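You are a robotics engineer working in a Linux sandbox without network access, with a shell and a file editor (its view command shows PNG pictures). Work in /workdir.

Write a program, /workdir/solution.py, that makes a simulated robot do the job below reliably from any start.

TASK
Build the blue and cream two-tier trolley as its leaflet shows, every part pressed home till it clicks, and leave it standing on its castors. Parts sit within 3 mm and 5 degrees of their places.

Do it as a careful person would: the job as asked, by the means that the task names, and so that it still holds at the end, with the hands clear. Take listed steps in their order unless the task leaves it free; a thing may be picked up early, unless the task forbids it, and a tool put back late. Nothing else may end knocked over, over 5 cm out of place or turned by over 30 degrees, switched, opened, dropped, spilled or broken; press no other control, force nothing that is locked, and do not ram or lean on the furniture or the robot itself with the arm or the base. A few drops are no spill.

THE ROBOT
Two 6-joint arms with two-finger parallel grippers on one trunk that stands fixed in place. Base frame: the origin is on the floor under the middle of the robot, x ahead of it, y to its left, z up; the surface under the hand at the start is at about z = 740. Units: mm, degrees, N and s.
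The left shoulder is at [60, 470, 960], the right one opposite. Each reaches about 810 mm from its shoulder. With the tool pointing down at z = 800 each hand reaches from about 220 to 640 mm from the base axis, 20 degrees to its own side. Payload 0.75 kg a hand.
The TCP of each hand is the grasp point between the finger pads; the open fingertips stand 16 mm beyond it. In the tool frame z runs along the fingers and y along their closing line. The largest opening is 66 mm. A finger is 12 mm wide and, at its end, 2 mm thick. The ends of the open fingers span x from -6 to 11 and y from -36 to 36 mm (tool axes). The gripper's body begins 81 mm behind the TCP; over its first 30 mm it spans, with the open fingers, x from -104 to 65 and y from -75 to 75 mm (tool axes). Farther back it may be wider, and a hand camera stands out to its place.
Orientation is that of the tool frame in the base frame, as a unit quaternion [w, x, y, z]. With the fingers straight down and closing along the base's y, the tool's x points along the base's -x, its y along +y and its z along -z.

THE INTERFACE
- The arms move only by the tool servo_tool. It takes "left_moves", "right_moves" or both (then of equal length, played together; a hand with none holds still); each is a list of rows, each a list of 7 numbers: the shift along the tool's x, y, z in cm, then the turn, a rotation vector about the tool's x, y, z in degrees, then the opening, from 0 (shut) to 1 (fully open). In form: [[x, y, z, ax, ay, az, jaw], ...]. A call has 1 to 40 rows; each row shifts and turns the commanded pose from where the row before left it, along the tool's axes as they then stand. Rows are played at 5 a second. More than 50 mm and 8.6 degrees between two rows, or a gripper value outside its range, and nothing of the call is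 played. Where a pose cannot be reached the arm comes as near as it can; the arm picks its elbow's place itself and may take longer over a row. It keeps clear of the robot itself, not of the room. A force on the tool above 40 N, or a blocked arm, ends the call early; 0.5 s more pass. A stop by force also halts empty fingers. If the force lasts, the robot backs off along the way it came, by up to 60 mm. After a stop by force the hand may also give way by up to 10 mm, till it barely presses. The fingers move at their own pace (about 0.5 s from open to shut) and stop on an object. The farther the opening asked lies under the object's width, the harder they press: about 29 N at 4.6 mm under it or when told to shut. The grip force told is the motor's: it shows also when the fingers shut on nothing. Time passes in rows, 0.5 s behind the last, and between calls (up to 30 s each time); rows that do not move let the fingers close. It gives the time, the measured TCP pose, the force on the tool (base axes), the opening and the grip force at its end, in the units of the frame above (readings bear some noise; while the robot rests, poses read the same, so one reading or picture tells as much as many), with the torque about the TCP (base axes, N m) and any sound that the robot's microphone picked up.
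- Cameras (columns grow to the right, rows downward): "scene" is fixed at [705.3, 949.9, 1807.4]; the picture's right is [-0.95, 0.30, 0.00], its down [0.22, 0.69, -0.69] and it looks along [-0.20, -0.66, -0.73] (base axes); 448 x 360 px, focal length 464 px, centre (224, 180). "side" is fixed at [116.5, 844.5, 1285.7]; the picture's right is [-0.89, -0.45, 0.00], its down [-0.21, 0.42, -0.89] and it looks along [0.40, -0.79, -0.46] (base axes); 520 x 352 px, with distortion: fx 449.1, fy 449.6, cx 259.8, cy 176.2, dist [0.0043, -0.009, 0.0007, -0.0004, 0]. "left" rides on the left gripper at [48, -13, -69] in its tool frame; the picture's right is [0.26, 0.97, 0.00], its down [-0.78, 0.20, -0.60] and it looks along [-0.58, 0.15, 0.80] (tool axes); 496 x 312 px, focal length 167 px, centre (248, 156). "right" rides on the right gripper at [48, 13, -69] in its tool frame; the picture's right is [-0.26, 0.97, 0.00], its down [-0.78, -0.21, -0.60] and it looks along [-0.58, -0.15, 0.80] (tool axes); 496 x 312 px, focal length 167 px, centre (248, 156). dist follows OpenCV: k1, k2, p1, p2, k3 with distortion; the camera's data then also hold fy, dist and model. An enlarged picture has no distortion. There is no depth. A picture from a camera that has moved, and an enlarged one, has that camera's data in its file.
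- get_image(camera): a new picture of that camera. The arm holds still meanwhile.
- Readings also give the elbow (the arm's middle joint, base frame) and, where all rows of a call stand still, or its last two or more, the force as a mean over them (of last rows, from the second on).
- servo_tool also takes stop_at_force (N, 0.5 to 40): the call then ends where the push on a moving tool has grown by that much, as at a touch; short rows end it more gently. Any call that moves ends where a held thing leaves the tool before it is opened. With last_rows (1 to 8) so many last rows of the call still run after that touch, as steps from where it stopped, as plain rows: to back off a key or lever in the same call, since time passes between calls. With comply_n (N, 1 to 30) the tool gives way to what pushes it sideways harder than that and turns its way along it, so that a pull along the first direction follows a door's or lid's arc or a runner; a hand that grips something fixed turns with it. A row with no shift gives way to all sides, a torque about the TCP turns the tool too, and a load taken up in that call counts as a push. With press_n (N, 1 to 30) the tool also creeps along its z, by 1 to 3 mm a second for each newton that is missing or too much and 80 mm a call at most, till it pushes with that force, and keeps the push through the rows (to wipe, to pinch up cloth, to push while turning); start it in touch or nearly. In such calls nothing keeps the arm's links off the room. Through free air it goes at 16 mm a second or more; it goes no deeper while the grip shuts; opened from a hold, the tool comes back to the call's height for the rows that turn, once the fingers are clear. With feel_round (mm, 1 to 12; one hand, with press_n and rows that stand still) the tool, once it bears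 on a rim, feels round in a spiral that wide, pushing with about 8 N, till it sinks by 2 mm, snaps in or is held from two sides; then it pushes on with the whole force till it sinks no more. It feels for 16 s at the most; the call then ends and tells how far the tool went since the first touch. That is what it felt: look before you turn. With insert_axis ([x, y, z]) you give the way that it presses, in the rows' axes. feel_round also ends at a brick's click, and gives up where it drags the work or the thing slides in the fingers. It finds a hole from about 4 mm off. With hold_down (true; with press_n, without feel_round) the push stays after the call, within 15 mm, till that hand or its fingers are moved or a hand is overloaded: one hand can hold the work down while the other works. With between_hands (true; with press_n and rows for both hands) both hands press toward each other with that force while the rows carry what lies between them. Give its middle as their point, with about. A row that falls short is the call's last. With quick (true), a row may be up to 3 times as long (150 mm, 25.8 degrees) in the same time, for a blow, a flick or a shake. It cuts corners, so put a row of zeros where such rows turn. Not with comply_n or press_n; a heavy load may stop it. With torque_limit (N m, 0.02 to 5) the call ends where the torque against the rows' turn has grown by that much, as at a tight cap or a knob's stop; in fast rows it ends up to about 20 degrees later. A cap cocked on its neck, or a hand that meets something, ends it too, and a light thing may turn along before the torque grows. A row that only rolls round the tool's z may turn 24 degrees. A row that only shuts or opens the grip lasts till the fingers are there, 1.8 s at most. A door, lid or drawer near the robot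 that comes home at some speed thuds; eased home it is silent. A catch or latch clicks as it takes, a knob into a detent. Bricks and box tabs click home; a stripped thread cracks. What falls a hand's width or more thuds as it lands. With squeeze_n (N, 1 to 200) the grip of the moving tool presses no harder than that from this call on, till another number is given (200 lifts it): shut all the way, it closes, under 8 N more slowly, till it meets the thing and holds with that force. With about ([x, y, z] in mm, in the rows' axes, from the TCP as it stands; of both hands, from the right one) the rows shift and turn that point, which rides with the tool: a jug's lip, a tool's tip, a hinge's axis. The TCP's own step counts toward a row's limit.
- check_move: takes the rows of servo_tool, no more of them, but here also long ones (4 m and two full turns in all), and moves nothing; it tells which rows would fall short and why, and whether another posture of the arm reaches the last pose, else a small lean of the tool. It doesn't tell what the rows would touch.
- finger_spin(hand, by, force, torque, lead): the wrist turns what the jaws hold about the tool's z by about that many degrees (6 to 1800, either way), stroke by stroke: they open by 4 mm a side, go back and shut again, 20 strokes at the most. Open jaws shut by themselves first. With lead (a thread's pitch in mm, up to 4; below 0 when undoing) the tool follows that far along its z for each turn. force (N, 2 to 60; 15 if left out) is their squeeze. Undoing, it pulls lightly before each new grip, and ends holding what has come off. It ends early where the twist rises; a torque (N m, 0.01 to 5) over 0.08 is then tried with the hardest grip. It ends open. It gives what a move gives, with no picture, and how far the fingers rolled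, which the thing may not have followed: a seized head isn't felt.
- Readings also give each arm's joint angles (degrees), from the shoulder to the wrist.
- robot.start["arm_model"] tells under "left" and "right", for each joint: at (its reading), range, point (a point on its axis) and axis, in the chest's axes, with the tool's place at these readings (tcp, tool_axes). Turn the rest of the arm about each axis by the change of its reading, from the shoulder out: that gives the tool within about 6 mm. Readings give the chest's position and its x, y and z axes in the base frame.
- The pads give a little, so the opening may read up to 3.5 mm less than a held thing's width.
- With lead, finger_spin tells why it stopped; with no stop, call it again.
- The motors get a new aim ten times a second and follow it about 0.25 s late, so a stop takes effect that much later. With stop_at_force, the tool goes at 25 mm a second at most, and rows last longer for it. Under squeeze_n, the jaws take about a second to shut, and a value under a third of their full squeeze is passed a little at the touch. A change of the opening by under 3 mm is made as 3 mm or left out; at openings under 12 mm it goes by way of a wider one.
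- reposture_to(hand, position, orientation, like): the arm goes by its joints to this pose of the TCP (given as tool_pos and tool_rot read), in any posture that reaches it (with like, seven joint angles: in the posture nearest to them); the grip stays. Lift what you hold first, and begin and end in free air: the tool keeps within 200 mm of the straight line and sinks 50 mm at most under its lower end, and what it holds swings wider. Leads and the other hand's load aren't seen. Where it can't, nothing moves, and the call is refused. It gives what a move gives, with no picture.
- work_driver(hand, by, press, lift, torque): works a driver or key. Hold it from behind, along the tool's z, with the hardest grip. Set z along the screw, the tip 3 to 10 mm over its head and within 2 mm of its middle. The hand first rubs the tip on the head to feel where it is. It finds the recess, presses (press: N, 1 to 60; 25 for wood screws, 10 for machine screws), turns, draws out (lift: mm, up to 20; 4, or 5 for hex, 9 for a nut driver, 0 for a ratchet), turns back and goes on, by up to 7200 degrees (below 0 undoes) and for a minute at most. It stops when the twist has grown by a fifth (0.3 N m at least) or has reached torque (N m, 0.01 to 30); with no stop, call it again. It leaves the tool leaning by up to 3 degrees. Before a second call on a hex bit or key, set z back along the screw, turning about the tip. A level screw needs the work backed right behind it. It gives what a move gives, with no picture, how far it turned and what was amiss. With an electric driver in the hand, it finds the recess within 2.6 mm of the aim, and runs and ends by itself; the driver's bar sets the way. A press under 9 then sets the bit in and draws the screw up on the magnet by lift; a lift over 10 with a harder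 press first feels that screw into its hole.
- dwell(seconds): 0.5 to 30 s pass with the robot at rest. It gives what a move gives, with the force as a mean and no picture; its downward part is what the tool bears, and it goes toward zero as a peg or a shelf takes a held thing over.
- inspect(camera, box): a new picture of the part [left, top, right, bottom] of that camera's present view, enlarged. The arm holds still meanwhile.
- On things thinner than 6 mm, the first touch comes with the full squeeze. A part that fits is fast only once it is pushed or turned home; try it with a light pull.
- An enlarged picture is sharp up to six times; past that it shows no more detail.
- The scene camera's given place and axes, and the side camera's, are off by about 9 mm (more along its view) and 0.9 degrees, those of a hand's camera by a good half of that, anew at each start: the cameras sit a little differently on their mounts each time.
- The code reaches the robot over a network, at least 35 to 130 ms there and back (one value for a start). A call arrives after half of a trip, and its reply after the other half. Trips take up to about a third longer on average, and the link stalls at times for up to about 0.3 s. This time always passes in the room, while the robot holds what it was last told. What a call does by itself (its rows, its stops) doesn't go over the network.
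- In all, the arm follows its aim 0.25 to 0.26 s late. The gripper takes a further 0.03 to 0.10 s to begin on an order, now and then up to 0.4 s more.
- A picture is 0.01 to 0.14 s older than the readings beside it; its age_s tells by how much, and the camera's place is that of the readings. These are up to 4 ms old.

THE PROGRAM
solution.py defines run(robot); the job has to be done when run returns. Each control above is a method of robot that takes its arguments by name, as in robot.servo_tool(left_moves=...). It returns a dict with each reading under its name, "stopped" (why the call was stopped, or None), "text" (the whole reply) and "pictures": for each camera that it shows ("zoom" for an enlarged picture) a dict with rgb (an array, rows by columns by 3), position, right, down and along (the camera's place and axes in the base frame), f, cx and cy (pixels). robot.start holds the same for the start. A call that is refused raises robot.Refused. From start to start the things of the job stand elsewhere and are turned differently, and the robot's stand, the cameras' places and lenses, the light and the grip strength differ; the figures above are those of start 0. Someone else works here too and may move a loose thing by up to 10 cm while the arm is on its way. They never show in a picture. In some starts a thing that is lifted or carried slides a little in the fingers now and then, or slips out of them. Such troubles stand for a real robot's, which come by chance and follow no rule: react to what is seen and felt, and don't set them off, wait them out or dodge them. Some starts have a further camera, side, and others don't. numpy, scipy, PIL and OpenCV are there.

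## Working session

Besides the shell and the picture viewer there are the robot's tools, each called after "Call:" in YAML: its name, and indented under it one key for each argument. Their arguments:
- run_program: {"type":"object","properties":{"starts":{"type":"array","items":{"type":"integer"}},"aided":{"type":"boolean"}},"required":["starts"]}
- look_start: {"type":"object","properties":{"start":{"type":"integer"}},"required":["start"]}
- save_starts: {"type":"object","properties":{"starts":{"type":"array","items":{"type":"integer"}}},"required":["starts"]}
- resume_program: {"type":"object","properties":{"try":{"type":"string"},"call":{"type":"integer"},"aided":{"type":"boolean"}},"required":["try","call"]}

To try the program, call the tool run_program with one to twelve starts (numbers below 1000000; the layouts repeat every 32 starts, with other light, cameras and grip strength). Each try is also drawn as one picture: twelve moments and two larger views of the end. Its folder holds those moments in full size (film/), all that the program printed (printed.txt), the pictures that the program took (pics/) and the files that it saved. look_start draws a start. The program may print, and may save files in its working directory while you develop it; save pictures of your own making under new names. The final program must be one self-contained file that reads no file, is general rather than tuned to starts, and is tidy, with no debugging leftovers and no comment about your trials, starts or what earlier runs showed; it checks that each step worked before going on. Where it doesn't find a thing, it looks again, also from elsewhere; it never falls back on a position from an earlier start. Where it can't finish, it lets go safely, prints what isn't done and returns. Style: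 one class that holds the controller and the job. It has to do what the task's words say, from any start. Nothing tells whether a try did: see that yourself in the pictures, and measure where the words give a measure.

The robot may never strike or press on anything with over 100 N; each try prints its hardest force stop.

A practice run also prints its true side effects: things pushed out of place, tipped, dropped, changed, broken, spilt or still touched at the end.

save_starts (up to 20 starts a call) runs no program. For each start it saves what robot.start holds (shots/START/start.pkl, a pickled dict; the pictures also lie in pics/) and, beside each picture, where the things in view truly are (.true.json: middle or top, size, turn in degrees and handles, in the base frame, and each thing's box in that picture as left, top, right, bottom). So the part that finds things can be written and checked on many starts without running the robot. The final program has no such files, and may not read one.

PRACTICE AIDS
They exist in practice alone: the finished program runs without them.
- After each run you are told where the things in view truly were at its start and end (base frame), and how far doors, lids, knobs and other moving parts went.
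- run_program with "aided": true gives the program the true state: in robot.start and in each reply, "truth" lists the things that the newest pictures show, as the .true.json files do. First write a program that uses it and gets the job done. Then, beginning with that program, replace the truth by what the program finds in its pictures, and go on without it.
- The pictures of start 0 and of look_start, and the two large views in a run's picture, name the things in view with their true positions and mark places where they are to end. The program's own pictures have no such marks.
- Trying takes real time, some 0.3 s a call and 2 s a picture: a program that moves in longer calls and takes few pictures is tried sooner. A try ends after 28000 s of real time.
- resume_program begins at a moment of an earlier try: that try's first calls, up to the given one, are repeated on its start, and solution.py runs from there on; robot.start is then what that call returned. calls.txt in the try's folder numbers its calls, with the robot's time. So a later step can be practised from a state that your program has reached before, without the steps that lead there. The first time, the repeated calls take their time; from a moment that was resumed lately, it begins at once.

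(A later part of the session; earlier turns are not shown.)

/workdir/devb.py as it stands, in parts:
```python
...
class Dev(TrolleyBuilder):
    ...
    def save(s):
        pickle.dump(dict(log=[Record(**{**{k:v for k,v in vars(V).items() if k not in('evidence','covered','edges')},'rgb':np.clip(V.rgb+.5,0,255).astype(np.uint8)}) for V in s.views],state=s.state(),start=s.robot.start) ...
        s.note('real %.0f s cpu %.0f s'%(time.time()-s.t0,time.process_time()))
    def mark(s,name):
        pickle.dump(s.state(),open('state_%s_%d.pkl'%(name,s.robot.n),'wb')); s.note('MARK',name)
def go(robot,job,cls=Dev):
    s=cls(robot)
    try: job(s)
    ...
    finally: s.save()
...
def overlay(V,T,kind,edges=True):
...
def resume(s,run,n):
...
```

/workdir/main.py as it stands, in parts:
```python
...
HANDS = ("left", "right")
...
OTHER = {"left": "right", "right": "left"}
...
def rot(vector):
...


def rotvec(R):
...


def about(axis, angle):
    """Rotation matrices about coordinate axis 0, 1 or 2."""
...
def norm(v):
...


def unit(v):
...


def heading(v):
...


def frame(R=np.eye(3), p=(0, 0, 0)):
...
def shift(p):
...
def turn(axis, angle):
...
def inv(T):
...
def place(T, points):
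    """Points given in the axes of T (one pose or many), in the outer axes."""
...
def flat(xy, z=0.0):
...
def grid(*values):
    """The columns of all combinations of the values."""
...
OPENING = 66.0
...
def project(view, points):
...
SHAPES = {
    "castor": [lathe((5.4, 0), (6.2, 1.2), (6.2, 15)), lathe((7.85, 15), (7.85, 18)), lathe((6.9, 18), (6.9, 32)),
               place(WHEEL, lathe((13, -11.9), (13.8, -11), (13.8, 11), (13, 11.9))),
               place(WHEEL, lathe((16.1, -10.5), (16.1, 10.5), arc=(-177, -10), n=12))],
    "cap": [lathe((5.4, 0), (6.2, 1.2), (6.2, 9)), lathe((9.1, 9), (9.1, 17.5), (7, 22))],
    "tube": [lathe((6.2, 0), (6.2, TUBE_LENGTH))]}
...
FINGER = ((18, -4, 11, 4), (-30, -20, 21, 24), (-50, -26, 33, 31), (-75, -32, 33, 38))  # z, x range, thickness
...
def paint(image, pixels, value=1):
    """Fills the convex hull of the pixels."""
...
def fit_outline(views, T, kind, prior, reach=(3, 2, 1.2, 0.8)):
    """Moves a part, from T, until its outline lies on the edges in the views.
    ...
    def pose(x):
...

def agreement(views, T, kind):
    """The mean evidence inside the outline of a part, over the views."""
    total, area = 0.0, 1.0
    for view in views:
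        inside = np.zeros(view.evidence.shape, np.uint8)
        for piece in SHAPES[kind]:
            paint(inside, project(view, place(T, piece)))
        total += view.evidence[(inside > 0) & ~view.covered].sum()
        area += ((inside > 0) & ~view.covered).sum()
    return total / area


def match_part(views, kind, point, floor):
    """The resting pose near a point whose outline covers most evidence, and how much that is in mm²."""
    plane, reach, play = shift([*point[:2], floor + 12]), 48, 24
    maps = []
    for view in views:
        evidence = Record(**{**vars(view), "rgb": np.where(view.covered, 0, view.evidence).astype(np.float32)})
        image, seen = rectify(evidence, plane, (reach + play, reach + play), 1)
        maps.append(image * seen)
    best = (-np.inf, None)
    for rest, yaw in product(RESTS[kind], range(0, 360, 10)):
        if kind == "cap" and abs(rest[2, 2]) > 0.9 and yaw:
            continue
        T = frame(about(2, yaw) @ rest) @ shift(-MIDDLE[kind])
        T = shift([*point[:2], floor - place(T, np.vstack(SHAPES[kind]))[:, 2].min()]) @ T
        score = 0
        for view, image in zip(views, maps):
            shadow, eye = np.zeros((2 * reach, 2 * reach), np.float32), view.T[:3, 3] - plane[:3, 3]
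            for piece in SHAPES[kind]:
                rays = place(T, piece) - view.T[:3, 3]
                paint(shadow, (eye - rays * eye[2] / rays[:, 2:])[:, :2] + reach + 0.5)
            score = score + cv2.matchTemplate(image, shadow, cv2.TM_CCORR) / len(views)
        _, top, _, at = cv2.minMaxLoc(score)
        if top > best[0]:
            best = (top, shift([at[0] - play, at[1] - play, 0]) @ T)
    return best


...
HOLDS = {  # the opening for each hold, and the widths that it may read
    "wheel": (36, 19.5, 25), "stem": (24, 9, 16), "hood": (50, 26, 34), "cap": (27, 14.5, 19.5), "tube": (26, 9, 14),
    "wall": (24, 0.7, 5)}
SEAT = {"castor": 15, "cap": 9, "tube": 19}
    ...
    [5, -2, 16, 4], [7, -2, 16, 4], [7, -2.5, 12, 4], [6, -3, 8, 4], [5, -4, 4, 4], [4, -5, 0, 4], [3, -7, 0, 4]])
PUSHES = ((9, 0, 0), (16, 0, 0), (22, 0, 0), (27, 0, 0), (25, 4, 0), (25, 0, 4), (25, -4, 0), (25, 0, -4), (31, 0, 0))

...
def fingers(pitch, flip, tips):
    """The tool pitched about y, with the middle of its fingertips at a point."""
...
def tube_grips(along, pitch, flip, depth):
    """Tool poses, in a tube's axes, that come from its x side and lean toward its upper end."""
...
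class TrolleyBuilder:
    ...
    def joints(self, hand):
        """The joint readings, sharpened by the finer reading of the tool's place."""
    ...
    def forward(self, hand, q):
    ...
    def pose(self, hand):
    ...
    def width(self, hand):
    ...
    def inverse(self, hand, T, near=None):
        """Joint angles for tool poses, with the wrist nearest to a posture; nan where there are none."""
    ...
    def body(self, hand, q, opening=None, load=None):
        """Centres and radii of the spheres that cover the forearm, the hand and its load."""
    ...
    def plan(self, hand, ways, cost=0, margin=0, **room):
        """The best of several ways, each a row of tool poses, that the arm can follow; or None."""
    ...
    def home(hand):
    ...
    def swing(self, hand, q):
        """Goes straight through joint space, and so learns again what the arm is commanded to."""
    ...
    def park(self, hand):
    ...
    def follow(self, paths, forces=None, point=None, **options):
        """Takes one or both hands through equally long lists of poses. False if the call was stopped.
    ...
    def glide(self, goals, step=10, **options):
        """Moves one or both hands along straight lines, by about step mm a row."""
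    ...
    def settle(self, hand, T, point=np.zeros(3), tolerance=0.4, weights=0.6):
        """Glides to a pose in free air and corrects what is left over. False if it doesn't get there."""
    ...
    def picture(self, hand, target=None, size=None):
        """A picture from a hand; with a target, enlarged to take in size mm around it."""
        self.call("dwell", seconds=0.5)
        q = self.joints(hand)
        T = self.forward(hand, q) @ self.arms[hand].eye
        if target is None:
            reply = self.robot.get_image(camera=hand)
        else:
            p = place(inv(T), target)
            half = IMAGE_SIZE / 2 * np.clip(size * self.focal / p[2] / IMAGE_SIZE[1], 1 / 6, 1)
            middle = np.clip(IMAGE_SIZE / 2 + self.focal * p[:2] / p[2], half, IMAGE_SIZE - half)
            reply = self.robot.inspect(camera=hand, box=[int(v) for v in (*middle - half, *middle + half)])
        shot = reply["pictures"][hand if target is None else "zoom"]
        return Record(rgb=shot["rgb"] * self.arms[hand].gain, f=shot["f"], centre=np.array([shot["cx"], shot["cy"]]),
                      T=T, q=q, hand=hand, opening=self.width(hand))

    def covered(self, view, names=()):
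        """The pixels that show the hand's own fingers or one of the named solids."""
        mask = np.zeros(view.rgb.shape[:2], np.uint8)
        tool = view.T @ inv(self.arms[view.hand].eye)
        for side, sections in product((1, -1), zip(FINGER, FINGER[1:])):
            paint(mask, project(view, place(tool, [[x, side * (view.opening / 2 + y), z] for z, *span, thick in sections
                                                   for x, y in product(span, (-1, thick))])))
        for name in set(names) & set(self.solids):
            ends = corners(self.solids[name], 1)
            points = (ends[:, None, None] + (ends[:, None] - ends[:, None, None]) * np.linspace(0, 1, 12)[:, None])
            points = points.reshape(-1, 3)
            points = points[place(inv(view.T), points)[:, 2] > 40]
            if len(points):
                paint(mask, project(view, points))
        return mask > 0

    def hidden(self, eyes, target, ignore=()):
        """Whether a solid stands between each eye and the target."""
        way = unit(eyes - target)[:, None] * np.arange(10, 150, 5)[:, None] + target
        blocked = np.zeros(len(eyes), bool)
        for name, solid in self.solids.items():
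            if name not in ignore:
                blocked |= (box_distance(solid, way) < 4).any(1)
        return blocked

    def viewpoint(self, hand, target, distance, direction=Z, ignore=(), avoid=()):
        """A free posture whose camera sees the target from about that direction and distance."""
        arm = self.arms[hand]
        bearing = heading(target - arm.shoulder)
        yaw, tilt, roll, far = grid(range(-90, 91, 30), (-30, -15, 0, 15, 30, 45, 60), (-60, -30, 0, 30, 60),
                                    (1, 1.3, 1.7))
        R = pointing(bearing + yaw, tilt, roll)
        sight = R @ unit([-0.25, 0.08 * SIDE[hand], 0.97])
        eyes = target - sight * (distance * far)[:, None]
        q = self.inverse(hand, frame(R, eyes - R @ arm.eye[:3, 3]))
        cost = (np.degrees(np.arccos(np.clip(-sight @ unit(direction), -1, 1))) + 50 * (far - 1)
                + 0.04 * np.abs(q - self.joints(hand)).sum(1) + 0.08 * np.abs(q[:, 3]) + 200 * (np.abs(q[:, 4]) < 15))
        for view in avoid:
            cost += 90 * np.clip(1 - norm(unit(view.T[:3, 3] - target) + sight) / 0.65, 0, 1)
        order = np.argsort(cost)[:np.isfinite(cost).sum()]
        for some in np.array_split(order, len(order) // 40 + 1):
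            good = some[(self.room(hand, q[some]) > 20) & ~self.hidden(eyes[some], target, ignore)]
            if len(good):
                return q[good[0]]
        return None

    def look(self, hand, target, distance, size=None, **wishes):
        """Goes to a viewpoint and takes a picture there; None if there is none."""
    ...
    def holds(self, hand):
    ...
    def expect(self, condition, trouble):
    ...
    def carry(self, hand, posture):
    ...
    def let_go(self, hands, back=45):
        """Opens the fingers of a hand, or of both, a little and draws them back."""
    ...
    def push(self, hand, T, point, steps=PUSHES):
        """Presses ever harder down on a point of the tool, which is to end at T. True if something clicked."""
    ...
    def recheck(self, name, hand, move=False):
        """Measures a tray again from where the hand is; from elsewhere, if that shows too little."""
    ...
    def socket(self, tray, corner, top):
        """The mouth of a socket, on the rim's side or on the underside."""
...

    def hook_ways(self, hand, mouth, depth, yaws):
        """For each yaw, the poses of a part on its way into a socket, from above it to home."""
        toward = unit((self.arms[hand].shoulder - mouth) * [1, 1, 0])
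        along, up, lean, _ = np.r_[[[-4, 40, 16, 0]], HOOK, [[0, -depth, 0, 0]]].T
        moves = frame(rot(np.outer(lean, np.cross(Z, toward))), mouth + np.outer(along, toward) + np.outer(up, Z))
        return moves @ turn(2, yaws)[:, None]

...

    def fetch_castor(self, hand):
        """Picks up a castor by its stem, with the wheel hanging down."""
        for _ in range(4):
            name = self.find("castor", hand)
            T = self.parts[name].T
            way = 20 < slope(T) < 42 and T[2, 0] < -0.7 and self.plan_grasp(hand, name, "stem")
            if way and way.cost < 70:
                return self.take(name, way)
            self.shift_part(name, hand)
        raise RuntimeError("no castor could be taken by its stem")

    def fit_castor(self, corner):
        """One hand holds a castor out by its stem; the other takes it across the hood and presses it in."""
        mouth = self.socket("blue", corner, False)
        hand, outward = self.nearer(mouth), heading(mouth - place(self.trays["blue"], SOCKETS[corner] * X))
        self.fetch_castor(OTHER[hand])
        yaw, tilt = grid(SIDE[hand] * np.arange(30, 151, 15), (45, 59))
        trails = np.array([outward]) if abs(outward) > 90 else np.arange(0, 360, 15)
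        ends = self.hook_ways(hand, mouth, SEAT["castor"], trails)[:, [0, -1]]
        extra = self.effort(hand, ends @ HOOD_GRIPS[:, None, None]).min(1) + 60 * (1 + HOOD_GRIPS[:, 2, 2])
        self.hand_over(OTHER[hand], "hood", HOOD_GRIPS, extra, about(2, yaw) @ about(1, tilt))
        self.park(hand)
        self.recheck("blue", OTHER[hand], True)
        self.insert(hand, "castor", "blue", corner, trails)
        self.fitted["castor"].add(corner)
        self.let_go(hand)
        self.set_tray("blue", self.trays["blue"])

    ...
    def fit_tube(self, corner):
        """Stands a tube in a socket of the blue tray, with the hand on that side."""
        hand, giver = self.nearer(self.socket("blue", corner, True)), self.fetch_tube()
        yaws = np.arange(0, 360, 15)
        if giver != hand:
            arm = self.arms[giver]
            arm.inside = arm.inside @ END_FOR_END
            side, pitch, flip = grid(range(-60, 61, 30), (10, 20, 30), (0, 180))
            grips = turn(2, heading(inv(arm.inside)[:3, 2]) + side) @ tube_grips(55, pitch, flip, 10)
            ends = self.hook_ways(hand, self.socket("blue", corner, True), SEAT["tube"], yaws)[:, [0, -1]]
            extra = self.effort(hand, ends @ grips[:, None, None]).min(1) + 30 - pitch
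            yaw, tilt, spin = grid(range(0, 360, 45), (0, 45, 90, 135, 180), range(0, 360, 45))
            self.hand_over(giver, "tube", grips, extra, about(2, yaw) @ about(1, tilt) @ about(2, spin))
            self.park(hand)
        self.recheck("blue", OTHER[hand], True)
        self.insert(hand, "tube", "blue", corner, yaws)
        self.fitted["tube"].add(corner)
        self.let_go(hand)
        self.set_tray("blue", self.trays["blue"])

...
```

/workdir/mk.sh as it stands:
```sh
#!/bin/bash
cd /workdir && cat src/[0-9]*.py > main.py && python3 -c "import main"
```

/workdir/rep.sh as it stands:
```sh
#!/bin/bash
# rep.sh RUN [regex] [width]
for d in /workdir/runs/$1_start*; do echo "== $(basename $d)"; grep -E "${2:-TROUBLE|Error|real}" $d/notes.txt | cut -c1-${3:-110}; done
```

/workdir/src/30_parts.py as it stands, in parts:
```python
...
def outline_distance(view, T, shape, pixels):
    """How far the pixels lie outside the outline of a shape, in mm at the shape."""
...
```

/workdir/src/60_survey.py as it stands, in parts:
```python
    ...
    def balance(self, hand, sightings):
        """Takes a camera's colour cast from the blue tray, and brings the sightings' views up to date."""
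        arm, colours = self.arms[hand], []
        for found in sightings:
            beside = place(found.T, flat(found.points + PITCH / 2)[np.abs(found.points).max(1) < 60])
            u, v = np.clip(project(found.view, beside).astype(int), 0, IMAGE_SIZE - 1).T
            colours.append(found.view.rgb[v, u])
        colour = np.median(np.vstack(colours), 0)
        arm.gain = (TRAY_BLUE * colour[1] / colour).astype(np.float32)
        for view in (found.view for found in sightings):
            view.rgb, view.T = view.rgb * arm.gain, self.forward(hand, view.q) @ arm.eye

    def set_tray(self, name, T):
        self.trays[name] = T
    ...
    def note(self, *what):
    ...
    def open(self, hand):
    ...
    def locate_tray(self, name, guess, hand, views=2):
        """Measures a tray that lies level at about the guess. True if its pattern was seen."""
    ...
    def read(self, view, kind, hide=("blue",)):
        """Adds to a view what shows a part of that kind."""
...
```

View /workdir/tmp/a.png

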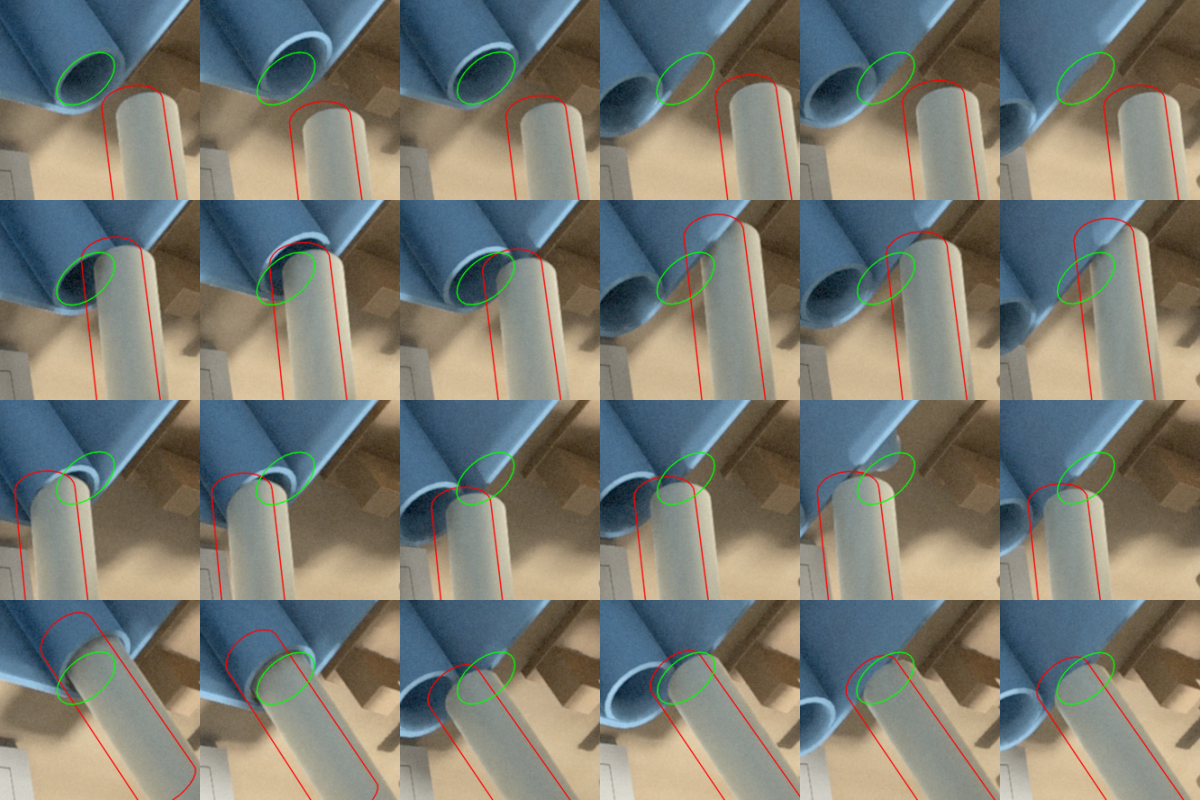

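```bash
cd /workdir && python3 - <<'EOF'
p='src/30_parts.py'; s=open(p).read()
a=s.index('SEAT = '); b=s.index('PUSHES = ')
s=s[:a]+'''SEAT = {"castor": 15, "cap": 9, "tube": 16}
FIRM_HOOK = np.array([  # a peg's way into a socket: ahead, up, its lean, and the force
    [-4, 9, 16, 0], [-4, 4, 16, 0], [-4, 1, 16, 1], [-4, -0.5, 16, 3], [-1, -1, 16, 4], [2, -1.5, 16, 4],
    [5, -2, 16, 4], [7, -2, 16, 4], [7, -2.5, 12, 4], [6, -3, 8, 4], [5, -4, 4, 4], [4, -5, 0, 4], [3, -7, 0, 4]])
LIGHT_HOOK = np.array([  # the same for a trolley that rolls away
    [-3, 10, 24, 0], [-3, 6, 24, 0], [-3, 3, 24, 0], [-3, 0.5, 24, 0], [-2, -1, 24, 0], [0, -1.5, 24, 0],
    [2, -2, 24, 0], [3, -2, 24, 0], [3, -3, 19, 0], [3, -4, 14, 0], [2.5, -5, 9, 0], [2, -6, 4, 0], [1.5, -8, 0, 0]])
HOOKS = {"castor": FIRM_HOOK, "tube": LIGHT_HOOK, "cap": LIGHT_HOOK}
'''+s[b:]
a=s.index('def agreement'); b=s.index('def match_part')
s=s[:a]+'''def coverage(views, T, kind):
    """The evidence inside the outline of a part, pixel by pixel."""
    found = []
    for view in views:
        inside = np.zeros(view.evidence.shape, np.uint8)
        for piece in SHAPES[kind]:
            paint(inside, project(view, place(T, piece)))
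        found.append(view.evidence[(inside > 0) & ~view.covered])
    return np.concatenate(found)


def agreement(views, T, kind):
    evidence = coverage(views, T, kind)
    return evidence.sum() / (len(evidence) + 1)


'''+s[b:]
open(p,'w').write(s)

p='src/50_control.py'; s=open(p).read()
s=s.replace('''                      T=T, q=q, hand=hand, opening=self.width(hand))
''','''                      T=T, q=q, hand=hand, fingers=[(self.pose(each), self.width(each)) for each in HANDS])
''')
s=s.replace('''        """The pixels that show the hand's own fingers or one of the named solids."""
        mask = np.zeros(view.rgb.shape[:2], np.uint8)
        tool = view.T @ inv(self.arms[view.hand].eye)
        for side, sections in product((1, -1), zip(FINGER, FINGER[1:])):
            paint(mask, project(view, place(tool, [[x, side * (view.opening / 2 + y), z] for z, *span, thick in sections
                                                   for x, y in product(span, (-1, thick))])))
''','''        """The pixels that show a finger or one of the named solids."""
        mask = np.zeros(view.rgb.shape[:2], np.uint8)
        for (tool, opening), side, sections in product(view.fingers, (1, -1), zip(FINGER, FINGER[1:])):
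            points = place(tool, [[x, side * (opening / 2 + y), z] for z, *span, thick in sections
                                  for x, y in product(span, (-1, thick))])
            if place(inv(view.T), points)[:, 2].max() > 40:
                paint(mask, project(view, points))
''')
s=s.replace('''    def hidden(self, eyes, target, ignore=()):
        """Whether a solid stands between each eye and the target."""
        way = unit(eyes - target)[:, None] * np.arange(10, 150, 5)[:, None] + target
        blocked = np.zeros(len(eyes), bool)
''','''    def hidden(self, hand, eyes, target, ignore=()):
        """Whether a solid or the other hand stands between each eye and the target."""
        way = unit(eyes - target)[:, None] * np.arange(10, 150, 5)[:, None] + target
        centres, radii = self.body(OTHER[hand], self.joints(OTHER[hand]), load=np.zeros((0, 4)))
        blocked = (norm(way[:, :, None] - centres) < radii).any((1, 2))
''').replace("~self.hidden(eyes[some], target, ignore)","~self.hidden(hand, eyes[some], target, ignore)")
open(p,'w').write(s)

p='src/60_survey.py'; s=open(p).read()
s=s.replace('''            view.rgb, view.T = view.rgb * arm.gain, self.forward(hand, view.q) @ arm.eye
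''','''            view.rgb, view.T = view.rgb * arm.gain, self.forward(hand, view.q) @ arm.eye
            view.fingers = [(self.forward(hand, view.q), OPENING)]
''')
open(p,'w').write(s)

p='src/70_handle.py'; s=open(p).read()
a=s.index('    def hook_ways'); b=s.index('    def fetch_castor')
s=s[:a]+'''    def hook_ways(self, hand, mouth, kind, yaws):
        """Poses of a part on its way into a socket, from above it to home, for each yaw and way to lean.

        It leans along the arm, which is stiff that way and gives way sideways.
        """
        along, up, lean, _ = np.r_[[HOOKS[kind][0] + [0, 30, 0, 0]], HOOKS[kind], [[0, -SEAT[kind], 0, 0]]].T
        toward = unit((self.arms[hand].shoulder - mouth) * [1, 1, 0])
        return np.concatenate([frame(rot(np.outer(lean, np.cross(Z, ahead))), mouth + np.outer(along, ahead) + np.outer(up, Z))
                               @ turn(2, yaws)[:, None] for ahead in (toward, -toward)[:1 + (kind != "castor")]])

    def watch(self, hand, kind):
        """Has the other hand measure how a part has come to lie in the fingers."""
        arm, tool, views = self.arms[hand], self.pose(hand), []
        T = tool @ arm.inside
        side = tool[:3, 1] * np.sign(tool[:3, 1] @ (self.arms[OTHER[hand]].shoulder - T[:3, 3]))
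        direction = unit((side + (0.4 if kind == "tube" else 1.5) * tool[:3, 2]) * [1, 1, 0]) + 0.6 * Z
        for _ in range(2):
            view = self.look(OTHER[hand], place(T, Z * 8), 180, 70, direction=direction, avoid=views, ignore=self.trays)
            views += [self.read(view, kind, ())] if view else []
        self.park(OTHER[hand])
        self.expect(views, f"the {kind} can't be seen in the fingers")
        slides = tool @ shift(flat(grid(range(-12, 13, 2), range(-12, 13, 2)).T)[:, [0, 2, 1]]) @ arm.inside
        T = max(slides, key=lambda T: coverage(views, T, kind).sum())
        T = fit_outline(views, T, kind, [0.3, 0.1, 10, 0.05, 1, 0.05])
        self.note("watch", len(views), agreement(views, T, kind), (inv(tool @ arm.inside) @ T)[:3, 3], rotvec((inv(tool @ arm.inside) @ T)[:3, :3]))
        for view in views: view.tube, view.was = T, tool @ arm.inside
        self.expect(agreement(views, T, kind) > 0.3, f"the {kind} isn't where it was in the fingers")
        arm.inside = inv(tool) @ T

    def insert(self, hand, kind, tray, corner, yaws):
        """Hooks the leaning part's low edge into a socket that faces up, rights the part and presses it home."""
        arm, top, hook = self.arms[hand], kind != "castor", HOOKS[kind]
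        mouth = self.socket(tray, corner, top)
        ways = self.hook_ways(hand, mouth, kind, yaws)
        way = self.plan(hand, ways[:, [0, 1, 8, 11, -1]] @ inv(arm.inside), opening=HOLDS[arm.hold][0],
                        load=np.zeros((0, 4)), margin=0 if top else -2)
        self.expect(way, f"a {kind}'s socket can't be reached")
        self.note("insert", corner, way.index, way.cost, way.q[-1])
        self.carry(hand, way.q[0])
        for attempt in range(4):
            if attempt:
                self.recheck(tray, OTHER[hand] if top else hand, top)
            now = self.socket(tray, corner, top)
            path = shift(now - mouth) @ ways[way.index]
            if top:
                self.settle(hand, shift(Z * 10) @ path[1] @ inv(arm.inside), tolerance=3)
                self.watch(hand, kind)
            poses, tip, snaps = path @ inv(arm.inside), arm.inside[:3, 3], self.snaps
            self.expect(self.settle(hand, poses[1], tip, 0.7) and self.holds(hand), f"the {kind} met something")
            self.follow({hand: poses[2:-1]}, np.outer(hook[1:, 3], -Z), tip)
            gone = place(self.pose(hand), tip) - now
            self.note("hooked", gone, self.width(hand))
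            if self.snaps > snaps or gone[2] < -4.5 and self.push(hand, shift(gone * [1, 1, 0]) @ poses[-1], tip):
                self.fitted[kind].add(corner)
                self.let_go(hand)
                return self.set_tray(tray, shift(gone * [1, 1, 0]) @ self.trays[tray])
            self.swing(hand, self.joints(hand))
            self.glide({hand: shift(Z * (now[2] + 25 - place(self.pose(hand), tip)[2])) @ self.pose(hand)}, 5)
            self.glide({hand: poses[0]})
        raise RuntimeError(f"a {kind} didn't click")

'''+s[b:]
s=s.replace('self.hook_ways(hand, mouth, SEAT["castor"], trails)','self.hook_ways(hand, mouth, "castor", trails)')
s=s.replace('self.hook_ways(hand, self.socket("blue", corner, True), SEAT["tube"], yaws)','self.hook_ways(hand, self.socket("blue", corner, True), "tube", yaws)')
for k in ('castor','tube'):
    s=s.replace('''        self.fitted["%s"].add(corner)
        self.let_go(hand)
        self.set_tray("blue", self.trays["blue"])
'''%k,'')
open(p,'w').write(s)
EOF
./mk.sh; python3 - <<'EOF'
import sys; sys.path.insert(0,'/workdir')
from main import *
np.set_printoptions(precision=2,suppress=True)
print(inv(tube_grips(55,20,0,9)))
EOF
cat > solution.py <<'EOF'
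import sys; sys.path.insert(0,'/workdir')
from devb import *
def job(s):
    resume(s,'042_start0',408)
    for x in(55,-55): s.solids[f'rail {x}'].half[0]=10.5
    s.park('right'); s.locate_tray('blue',s.site,'left')
    for c in sorted(range(4),key=lambda c:s.socket('blue',c,True)@[-.3,1,0]):
        s.fit_tube(c); s.mark('tube')
def run(robot): go(robot,job)
EOF
cat > tmp/zoom.py <<'EOF'
import sys; sys.path.insert(0,'/workdir')
from devb import *
from PIL import Image
s,L=load(sys.argv[1]); ims=[]; kind=sys.argv[3]
for V in [v for v in L if v.tag=='watch' and hasattr(v,'tube')][-18:]:
    s.read(V,kind,()); im=overlay(V,V.tube,kind); im[V.covered]=im[V.covered]*[1,.6,1]
    ims.append(cv2.resize(im,(300,189),interpolation=cv2.INTER_AREA))
k=int(sys.argv[2]); ims+=[0*ims[0]]*(-len(ims)%k)
Image.fromarray(np.vstack([np.hstack(ims[i:i+k]) for i in range(0,len(ims),k)])).save('tmp/a.png')
EOF
```

```text
[[ -0.34   0.     0.94 -51.26]
 [  0.     1.     0.    -0.  ]
 [ -0.94   0.    -0.34  26.35]
 [  0.     0.     0.     1.  ]]
```

```bash
cd /workdir && python3 - <<'EOF'
p='src/70_handle.py'; s=open(p).read()
s=s.replace('''        T = max(slides, key=lambda T: coverage(views, T, kind).sum())
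        T = fit_outline(views, T, kind, [0.3, 0.1, 10, 0.05, 1, 0.05])
''','''        T, spin = max(slides, key=lambda T: coverage(views, T, kind).sum()), turn(2, heading(arm.inside[1]) - 90)
        T = fit_outline(views, T @ spin, kind, [2, 0.3, 10, 0.05, 2, 0.05]) @ inv(spin)
''')
open(p,'w').write(s)
EOF
./mk.sh
```

```text
(no output)
```

Call:
resume_program:
  try: "042_start0"
  call: 408

```text
start 0: the program ran to its end; ended at 840 s after 182 calls; force stops 0; side effects: trolley tube0 is still touched; picture: runs/047_start0/film.png
truly, at the start (base frame, mm): blue trolley tray middle [500.0, 10.0, 757.0], turned -90.0 degrees; blue castor middle [653.0, 357.0, 749.0], turned -80.0 degrees; blue castor middle [557.0, 454.0, 749.0], turned -161.0 degrees; blue castor middle [470.0, 187.0, 749.0], turned -168.0 degrees; blue castor middle [366.0, 138.0, 749.0], turned -135.0 degrees; cream tube middle [520.0, 388.0, 762.0], turned -90.0 degrees; cream tube middle [520.0, 343.0, 762.0], turned -90.0 degrees; cream tube middle [520.0, 298.0, 762.0], turned -90.0 degrees; cream tube middle [520.0, 253.0, 762.0], turned -90.0 degrees; cream trolley tray middle [480.0, -361.0, 757.0], turned -6.0 degrees; blue end cap middle [575.0, 190.0, 749.0], turned 80.0 degrees; blue end cap middle [374.0, 17.0, 749.0], turned -43.0 degrees; blue end cap middle [395.0, -175.0, 749.0], turned 48.0 degrees; blue end cap middle [269.0, -2.0, 749.0], turned 119.0 degrees; fourth blue castor swivel middle [382.0, 154.0, 755.0], turned to 0.3 degrees (shut 0.0, open 360.0); fourth blue castor wheel middle [386.0, 158.0, 756.0], turned to -2.8 degrees (shut 0.0, open 360.0)
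truly, at the end (base frame, mm): blue trolley tray middle [469.0, -18.0, 792.0], turned -90.0 degrees; cream tube middle [363.0, 148.0, 898.0], turned -175.0 degrees; cream tube middle [548.0, 123.0, 883.0], turned 25.0 degrees; cream tube middle [390.0, -158.0, 883.0], turned -158.0 degrees; cream tube middle [549.0, -157.0, 883.0], turned -140.0 degrees; cream trolley tray middle [480.0, -361.0, 757.0], turned -6.0 degrees; blue end cap middle [575.0, 190.0, 749.0], turned 80.0 degrees; blue end cap middle [374.0, 17.0, 749.0], turned -43.0 degrees; blue end cap middle [398.0, -180.0, 749.0], turned -39.0 degrees; blue end cap middle [269.0, -2.0, 749.0], turned 119.0 degrees; fourth blue castor swivel middle [386.0, 127.0, 760.0], turned to -57.5 degrees (shut 0.0, open 360.0); fourth blue castor wheel middle [385.0, 129.0, 753.0], turned to 343.4 degrees (shut 0.0, open 360.0); castor block middle [345.0, 320.0, 751.0], turned -90.0 degrees; third blue castor swivel middle [554.0, 124.0, 760.0], turned to -34.6 degrees (shut 0.0, open 360.0); cap strip middle [320.0, -30.0, 747.0], turned -90.0 degrees; third blue castor wheel middle [556.0, 124.0, 753.0], turned to -54.8 degrees (shut 0.0, open 360.0)
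truly, parts that move: fourth blue castor swivel turns from 0 (shut) to 360 (open) degrees: 0.3 at the start, -65 to 0.3 on the way, -57.5 at the end; fourth blue castor wheel turns from 0 (shut) to 360 (open) degrees: -2.8 at the start, -2.8 to 353.1 on the way, 343.4 at the end; third blue castor swivel turns from 0 (shut) to 360 (open) degrees: -27.1 at the start, -34.6 to -27.1 on the way, -34.6 at the end; first blue castor swivel turns from 0 (shut) to 360 (open) degrees: -49.2 at the start, -70.2 to -47.6 on the way, -69.4 at the end; third blue castor wheel turns from 0 (shut) to 360 (open) degrees: -62.2 at the start, -62.2 to -49.8 on the way, -54.8 at the end; first blue castor wheel turns from 0 (shut) to 360 (open) degrees: -39.8 at the start, -51.9 to -21.5 on the way, -51.9 at the end; second blue castor wheel turns from 0 (shut) to 360 (open) degrees: 8.9 at the start, -7.3 to 21.2 on the way, -6.6 at the end; second blue castor swivel turns from 0 (shut) to 360 (open) degrees: -18.1 at the start, -18.1 to -17.8 on the way, -17.8 at the end
y", line 8, in job
    s.fit_tube(c); s.mark('tube')
    ~~~~~~~~~~^^^
  File "/workdir/main.py", line 1678, in fit_tube
    self.insert(hand, "tube", "blue", corner, yaws)
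    ~~~~~~~~~~~^^^^^^^^^^^^^^^^^^^^^^^^^^^^^^^^^^^^
  File "/workdir/main.py", line 1532, in insert
    self.expect(self.settle(hand, poses[1], tip, 0.7) and self.holds(hand), f"the {kind} met something")
    ~~~~~~~~~~~^^^^^^^^^^^^^^^^^^^^^^^^^^^^^^^^^^^^^^^^^^^^^^^^^^^^^^^^^^^^^^^^^^^^^^^^^^^^^^^^^^^^^^^^^
  File "/workdir/main.py", line 1308, in expect
    raise RuntimeError(trouble)
RuntimeError: the tube met something
```

```bash
cd /workdir && ./rep.sh 047 'watch|hooked|push|insert|STOP|reach|Error|real|MARK' 130; python3 tmp/zoom.py 047_start0 4 tube
```

```text
== 047_start0
[445 t628 v4] insert 3 33 12.01 [  19.53   41.88   86.35   79.03   49.56 -112.94]
[454 t642 v6] watch 2 0.9 [ 2.43  0.33 -2.58] [ 1.18 -0.26  0.  ]
[459 t652 v6] hooked [ 2.43  2.44 -5.81] 10.7
[461 t654 v6] push 9 [0, 0] [-0.74 -3.24  1.66] [-1.5, -1.1, 13.1]
[462 t655 v6] push 16 [0, 0] [ 1.57 -5.02  0.14] [-3.0, -1.5, 23.0]
[465 t659 v6] MARK tube
[497 t707 v8] insert 2 8 10.06 [ 33.67  20.29 130.7  -46.25 -33.76  25.57]
[510 t723 v10] watch 2 0.78 [ 0.94 -1.94 -4.48] [-0.24 -0.06 -0.  ]
[517 t735 v10] hooked [-2.12 -0.44 -7.24] 10.5
[519 t737 v10] push 9 [0, 0] [-2.03 -2.12 -0.93] [-2.3, -1.7, 11.5]
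[520 t738 v10] push 16 [0, 0] [-1.88 -2.9  -2.07] [-2.6, -0.9, 19.1]
[523 t743 v10] MARK tube
[535 t762 v12] insert 1 31 12.49 [ -18.69   46.25   86.78 -100.72   54.4   -53.35]
[544 t776 v14] watch 2 0.68 [ 1.3  -0.26 -6.13] [-0.11 -1.14 -0.  ]
[548 t785 v14] hooked [ 0.95 -0.46 -7.68] 10.8
[550 t787 v14] push 9 [0, 0] [-2.51  4.16 -5.06] [-2.6, 0.5, 10.7]
[551 t788 v14] push 16 [0, 0] [-1.84  5.19 -6.15] [-3.2, 3.3, 20.1]
[554 t792 v14] MARK tube
[570 t815 v16] insert 0 7 10.63 [-27.97  28.77 125.02  54.72 -50.99 -26.12]
[584 t832 v18] watch 2 0.78 [-2.3   0.07 -1.53] [ 0.13 -0.39 -0.  ]
    self.insert(hand, "tube", "blue", corner, yaws)
  File "/workdir/main.py", line 1532, in insert
    raise RuntimeError(trouble)
RuntimeError: the tube met something
[590 t840 v18] real 111 s cpu 3 s
```

View /workdir/tmp/a.png

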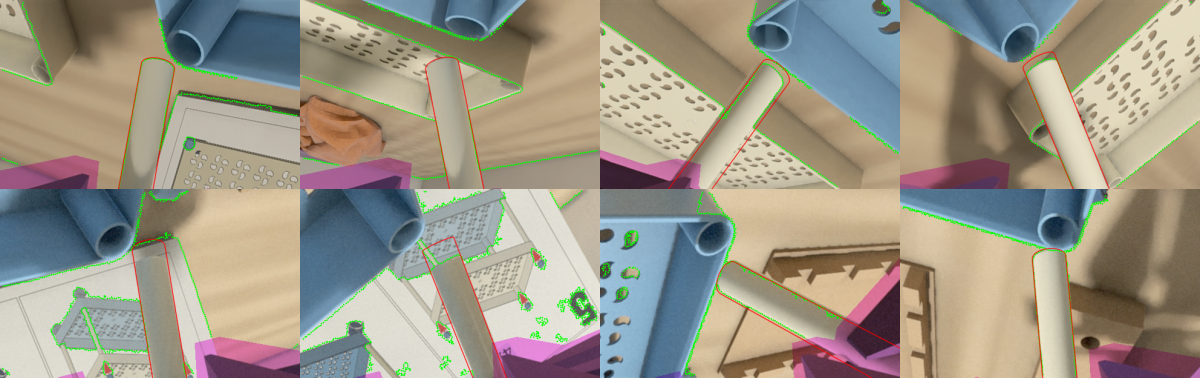

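```bash
cd /workdir && tail -n +1 runs/047_start0/notes.txt | grep -A14 '^\[554' | cut -c1-140 | grep -v '^ '
```

```text
[554 t792 v14] MARK tube
[558 t797 v15] last look 0.56 15.84 [ -7.93  49.52  71.5   -5.45  81.99 -10.57]
[565 t807 v15] took tube [10.8]
[566 t810 v15] recheck blue False False
[569 t813 v16] tray blue 130 [479.29 -16.77 777.82] [-0. -0.  1.] 90.17
[570 t815 v16] insert 0 7 10.63 [-27.97  28.77 125.02  54.72 -50.99 -26.12]
[572 t816 v16] REFUSED reposture_to it found no way there; nothing moved [ 26.18  30.48   0.   131.86 -44.81 -77.27   3.91]
[574 t818 v16] REFUSED reposture_to it found no way there; nothing moved [ 26.18  30.48   0.   131.86 -44.81 -77.27   3.91]
[584 t832 v18] watch 2 0.78 [-2.3   0.07 -1.53] [ 0.13 -0.39 -0.  ]
[590 t840 v18] Traceback (most recent call last):
```

```bash
cd /workdir && python3 - <<'EOF'
p='src/30_parts.py'; s=open(p).read()
a=s.index('def coverage'); b=s.index('def match_part')
s=s[:a]+'''def agreement(views, T, kind):
    """The mean evidence inside the outline of a part, over the views."""
    total, area = 0.0, 1.0
    for view in views:
        inside = np.zeros(view.evidence.shape, np.uint8)
        for piece in SHAPES[kind]:
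            paint(inside, project(view, place(T, piece)))
        total += view.evidence[(inside > 0) & ~view.covered].sum()
        area += ((inside > 0) & ~view.covered).sum()
    return total / area


def contour(view, T, kind):
    """Points of a part, in its own axes, that make its outline in a view, and the outline's normals there."""
    points, normals = [], []
    for piece in SHAPES[kind]:
        ends = piece[cv2.convexHull(project(view, place(T, piece)).astype(np.float32), returnPoints=False)[:, 0]]
        for a, b in zip(ends, np.roll(ends, -1, 0)):
            points += list(np.linspace(a, b, int(norm(b - a) / 2) + 1, endpoint=False))
            normal = unit(np.diff(project(view, place(T, [a, b])), axis=0)[0]) @ [[0, -1], [1, 0]]
            normals += [normal] * (len(points) - len(normals))
    pixels = project(view, place(T, points))
    u, v = np.clip(pixels, 0, np.array(view.covered.shape[::-1]) - 1).astype(int).T
    seen = (outline_distance(view, T, SHAPES[kind], pixels) > -0.2) & ~view.covered[v, u] & (norm(pixels - np.c_[u, v]) < 2)
    return np.array(points)[seen], np.array(normals)[seen]


def contrast(view, T, kind, poses, blur):
    """For each of the poses, which lie near T: how sharply the picture changes across the part's outline."""
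    points, normals = contour(view, T, kind)
    sigma = blur * view.f / norm(T[:3, 3] - view.T[:3, 3])
    image = cv2.GaussianBlur(np.log(view.rgb + 10, dtype=np.float32), (0, 0), sigma) * np.float32(sigma / 8)
    pixels = (project(view, place(poses, points)) - 0.5).astype(np.float32)
    dx, dy = (cv2.remap(cv2.Sobel(image, -1, *way), pixels, None, cv2.INTER_LINEAR) for way in ((1, 0), (0, 1)))
    across, along = (norm(dx * n[:, :1] + dy * n[:, 1:]) for n in (normals, normals @ [[0, -1], [1, 0]]))
    return np.maximum(across - 1.5 * along, 0) / (across + 0.04)


def track(views, T, kind):
    """Finds a part that may have slid or pivoted from T, in its x-z plane; with a score from 0 to 1."""
    for blur, step, counts in ((0.7, 1, (11, 0, 11, 2)), (0.4, 0.5, (3, 3, 3, 2)), (0.25, 0.2, (2, 2, 2, 2))):
        x, y, z, pivot = step * grid(*(range(-n, n + 1) for n in counts))
        poses = T @ frame(about(1, 3 * pivot), np.c_[x, y, z])
        score = np.hstack([contrast(view, T, kind, poses, blur) for view in views]).mean(1)
        best = np.argmax(score - (x ** 2 + z ** 2 + 4 * pivot ** 2 + 20 * y ** 2) / 4000)
        T = poses[best]
    return T, score[best]


'''+s[b:]
open(p,'w').write(s)
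p='src/70_handle.py'; s=open(p).read()
a=s.index('        slides = tool @'); b=s.index('    def insert')
s=s[:a]+'''        spin = turn(2, heading(arm.inside[1]) - 90)
        T, score = track(views, T @ spin, kind)
        self.note("watch", len(views), score, (inv(tool @ arm.inside @ spin) @ T)[:3, 3], rotvec((inv(tool @ arm.inside @ spin) @ T)[:3, :3]))
        for view in views: view.tube, view.was = T, tool @ arm.inside @ spin
        self.expect(score > 0.2, f"the {kind} isn't where it was in the fingers")
        arm.inside = inv(tool) @ T @ inv(spin)

'''+s[b:]
open(p,'w').write(s)
EOF
./mk.sh; cat > tmp/zoom2.py <<'EOF'
import sys; sys.path.insert(0,'/workdir')
from devb import *
from PIL import Image
s,L=load(sys.argv[1]); ims=[]; kind=sys.argv[2]
W=[v for v in L if v.tag=='watch' and hasattr(v,'tube')]
for i in range(0,len(W),2):
    Vs=[s.read(V,kind,()) for V in W[i:i+2]]; tool=Vs[0].fingers[Vs[0].hand=='left'][0]
    T0=Vs[0].was; T0=T0@turn(2,heading((inv(tool)@T0)[1])-90)
    t=time.time(); T,sc=track(Vs,T0,kind); print(round(sc,2),(inv(T0)@T)[:3,3],rotvec((inv(T0)@T)[:3,:3]),round(time.time()-t,2),'| wrong',round(track(Vs,T0@shift([28,0,0]),kind)[1],2),'| off',(inv(T)@track(Vs,T0@shift([6,0,-6]),kind)[0])[:3,3])
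    for V in Vs: im=overlay(V,T,kind,False); ims.append(cv2.resize(im,(300,189),interpolation=cv2.INTER_AREA))
k=4; ims+=[0*ims[0]]*(-len(ims)%k)
Image.fromarray(np.vstack([np.hstack(ims[i:i+k]) for i in range(0,len(ims),k)])).save('tmp/a.png')
EOF
python3 tmp/zoom2.py 047_start0 tube
```

```text
0.49 [ 0.8  1.7 -2.7] [-0.   0.6  0. ] 0.1 | wrong 0.25 | off [0. 0. 0.]
0.55 [ 0.62 -0.2  -2.36] [ 0.  -0.9 -0. ] 0.1 | wrong 0.3 | off [0.17 0.   0.05]
0.57 [ 0.89 -1.4  -0.21] [ 0.   0.3 -0. ] 0.09 | wrong 0.23 | off [0. 0. 0.]
0.66 [ 1.3 -0.2 -1.2] [-0.   0.6  0. ] 0.1 | wrong 0.35 | off [ 0. -0.  0.]
```

View /workdir/tmp/a.png

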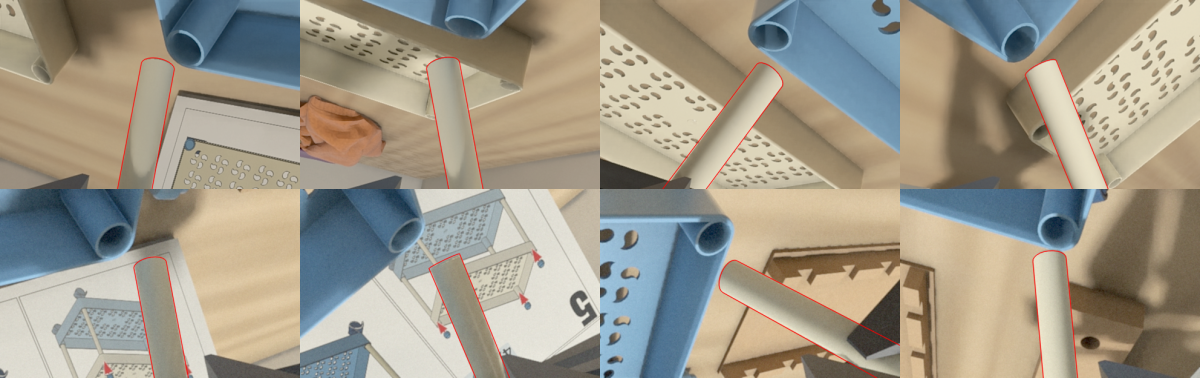

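```bash
cd /workdir && sed -i 's/self.expect(score > 0.2,/self.expect(score > 0.37,/' src/70_handle.py && ./mk.sh && cat > solution.py <<'EOF'
import sys; sys.path.insert(0,'/workdir')
from devb import *
class D(Loud):
    def follow(s,paths,*a,**k):
        r=super().follow(paths,*a,**k)
        for h,P in paths.items(): s.note('   f',h,s.joints(h)-s.inverse(h,P[-1]),s.joints(h))
        return r
def job(s):
    resume(s,'047_start0',554)
    s.fit_tube(0); s.mark('tube')
def run(robot): go(robot,job,D)
EOF
```

```text
(no output)
```

Call:
resume_program:
  try: "047_start0"
  call: 554

```text
start 0: the program ran to its end; ended at 846 s after 33 calls; force stops 0; side effects: none; picture: runs/048_start0/film.png
truly, at the start (base frame, mm): blue trolley tray middle [500.0, 10.0, 757.0], turned -90.0 degrees; blue castor middle [653.0, 357.0, 749.0], turned -80.0 degrees; blue castor middle [557.0, 454.0, 749.0], turned -161.0 degrees; blue castor middle [470.0, 187.0, 749.0], turned -168.0 degrees; blue castor middle [366.0, 138.0, 749.0], turned -135.0 degrees; cream tube middle [520.0, 388.0, 762.0], turned -90.0 degrees; cream tube middle [520.0, 343.0, 762.0], turned -90.0 degrees; cream tube middle [520.0, 298.0, 762.0], turned -90.0 degrees; cream tube middle [520.0, 253.0, 762.0], turned -90.0 degrees; cream trolley tray middle [480.0, -361.0, 757.0], turned -6.0 degrees; blue end cap middle [575.0, 190.0, 749.0], turned 80.0 degrees; blue end cap middle [374.0, 17.0, 749.0], turned -43.0 degrees; blue end cap middle [395.0, -175.0, 749.0], turned 48.0 degrees; blue end cap middle [269.0, -2.0, 749.0], turned 119.0 degrees; fourth blue castor swivel middle [382.0, 154.0, 755.0], turned to 0.3 degrees (shut 0.0, open 360.0); fourth blue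 castor wheel middle [386.0, 158.0, 756.0], turned to -2.8 degrees (shut 0.0, open 360.0)
truly, at the end (base frame, mm): blue trolley tray middle [464.0, -15.0, 792.0], turned -88.0 degrees; blue castor middle [539.0, 128.0, 781.0], turned 160.0 degrees; cream tube middle [380.0, 122.0, 883.0], turned -177.0 degrees; cream tube middle [631.0, 116.0, 808.0], turned 58.0 degrees; cream tube middle [389.0, -157.0, 883.0], turned -163.0 degrees; cream tube middle [548.0, -152.0, 883.0], turned -138.0 degrees; cream trolley tray middle [480.0, -361.0, 757.0], turned -6.0 degrees; blue end cap middle [575.0, 190.0, 749.0], turned 80.0 degrees; blue end cap middle [374.0, 17.0, 749.0], turned -43.0 degrees; blue end cap middle [399.0, -180.0, 749.0], turned -44.0 degrees; blue end cap middle [269.0, -2.0, 749.0], turned 119.0 degrees; fourth blue castor swivel middle [377.0, 128.0, 760.0], turned to -49.6 degrees (shut 0.0, open 360.0); fourth blue castor wheel middle [376.0, 130.0, 753.0], turned to 365.2 degrees (shut 0.0, open 360.0); castor block middle [345.0, 320.0, 751.0], turned -90.0 degrees; third blue castor swivel middle [545.0, 128.0, 760.0], turned to -24.7 degrees (shut 0.0, open 360.0); third blue castor wheel middle [547.0, 129.0, 753.0], turned to -96.9 degrees (shut 0.0, open 360.0)
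truly, parts that move: fourth blue castor swivel turns from 0 (shut) to 360 (open) degrees: 0.3 at the start, -65 to 0.3 on the way, -49.6 at the end; fourth blue castor wheel turns from 0 (shut) to 360 (open) degrees: -2.8 at the start, -2.8 to 365.2 on the way, 365.2 at the end; third blue castor swivel turns from 0 (shut) to 360 (open) degrees: -27.1 at the start, -30.9 to -24.6 on the way, -24.7 at the end; first blue castor swivel turns from 0 (shut) to 360 (open) degrees: -49.2 at the start, -55.4 to -46.1 on the way, -54.4 at the end; third blue castor wheel turns from 0 (shut) to 360 (open) degrees: -62.2 at the start, -96.9 to -57.6 on the way, -96.9 at the end; first blue castor wheel turns from 0 (shut) to 360 (open) degrees: -39.8 at the start, -39.8 to -16.6 on the way, -27.2 at the end; second blue castor wheel turns from 0 (shut) to 360 (open) degrees: 8.9 at the start, -5.8 to 23.9 on the way, -4.5 at the end; second blue castor swivel turns from 0 (shut) to 360 (open) degrees: -19.5 at the start, -19.5 to -19.5 on the way, -19.5 at the end
```

```bash
cd /workdir && cut -c1-150 runs/048_start0/notes.txt | head -60
```

```text
[558 t802 v1] last look 0.59 12.02 [ -7.93  49.52  71.5   -5.45  81.99 -10.57]
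[559 t806 v1]    f left [-0.11 -0.21  0.63  0.07 -0.45 -0.43] [ -8.04  49.31  72.13  -5.37  81.54 -11.  ]
[560 t807 v1]    f left [-0.05  0.32 -0.48  0.03  0.55  0.23] [ -8.08  49.78  71.11  -5.19  82.42 -10.5 ]
[560 t807 v1]   creep [-0.15 -0.25 -0.25] [-0.34  0.27  0.27] [-1  1 -1  1  1  1] [-8.2, 0.1, 2.3]
[561 t808 v1] took tube [10.9]
[562 t811 v1]    f left [-0.04 -0.08 -0.16  0.14  0.12  0.02] [ -8.07  44.12  70.09  -5.09  88.78 -10.5 ]
[562 t811 v1] recheck blue False False
[565 t814 v2] tray blue 135 [478.19 -16.53 777.64] [-0. -0.  1.] 91.67
[566 t816 v2] insert 0 7 10.65 [-28.89  28.02 125.53  54.29 -49.76 -26.35]
[568 t818 v2] REFUSED reposture_to it found no way there; nothing moved [ 27.05  29.62   0.   132.69 -44.   -76.33   3.96]
[570 t819 v2] REFUSED reposture_to it found no way there; nothing moved [ 27.05  29.62   0.   132.69 -44.   -76.33   3.96]
[573 t825 v2]    f left [ 0.04 -0.24 -0.08  0.48  0.33 -0.24] [-26.77  33.82 131.55  44.11 -77.6   -2.1 ]
[580 t834 v4] watch 2 0.64 [-0.01  0.   -1.7 ] [0.  1.5 0. ]
[581 t835 v4]    f left [ 0.18 -0.01 -0.04  0.32 -0.02 -0.23] [-26.23  37.01 130.91  44.18 -81.09  -0.5 ]
[582 t839 v4]    f left [-0.21 -0.09  0.1  -0.26 -0.1   0.21] [-28.59  26.72 126.59  53.99 -51.29 -26.1 ]
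[582 t839 v4] hooked [-1.94 -0.13 -7.14] 10.9
[584 t840 v4] TEXT ['heard: snap']
[584 t842 v4] push 9 [0, 0] [-0.86  1.71  1.02] [-1.8, 2.2, 15.6]
[587 t846 v4]    f left [-0.1  -0.21  0.48 -0.49 -0.29  0.29] [-22.79  22.14 133.36  59.19 -54.28 -25.2 ]
[587 t846 v4] MARK tube
[587 t846 v4] real 18 s cpu 1 s
```

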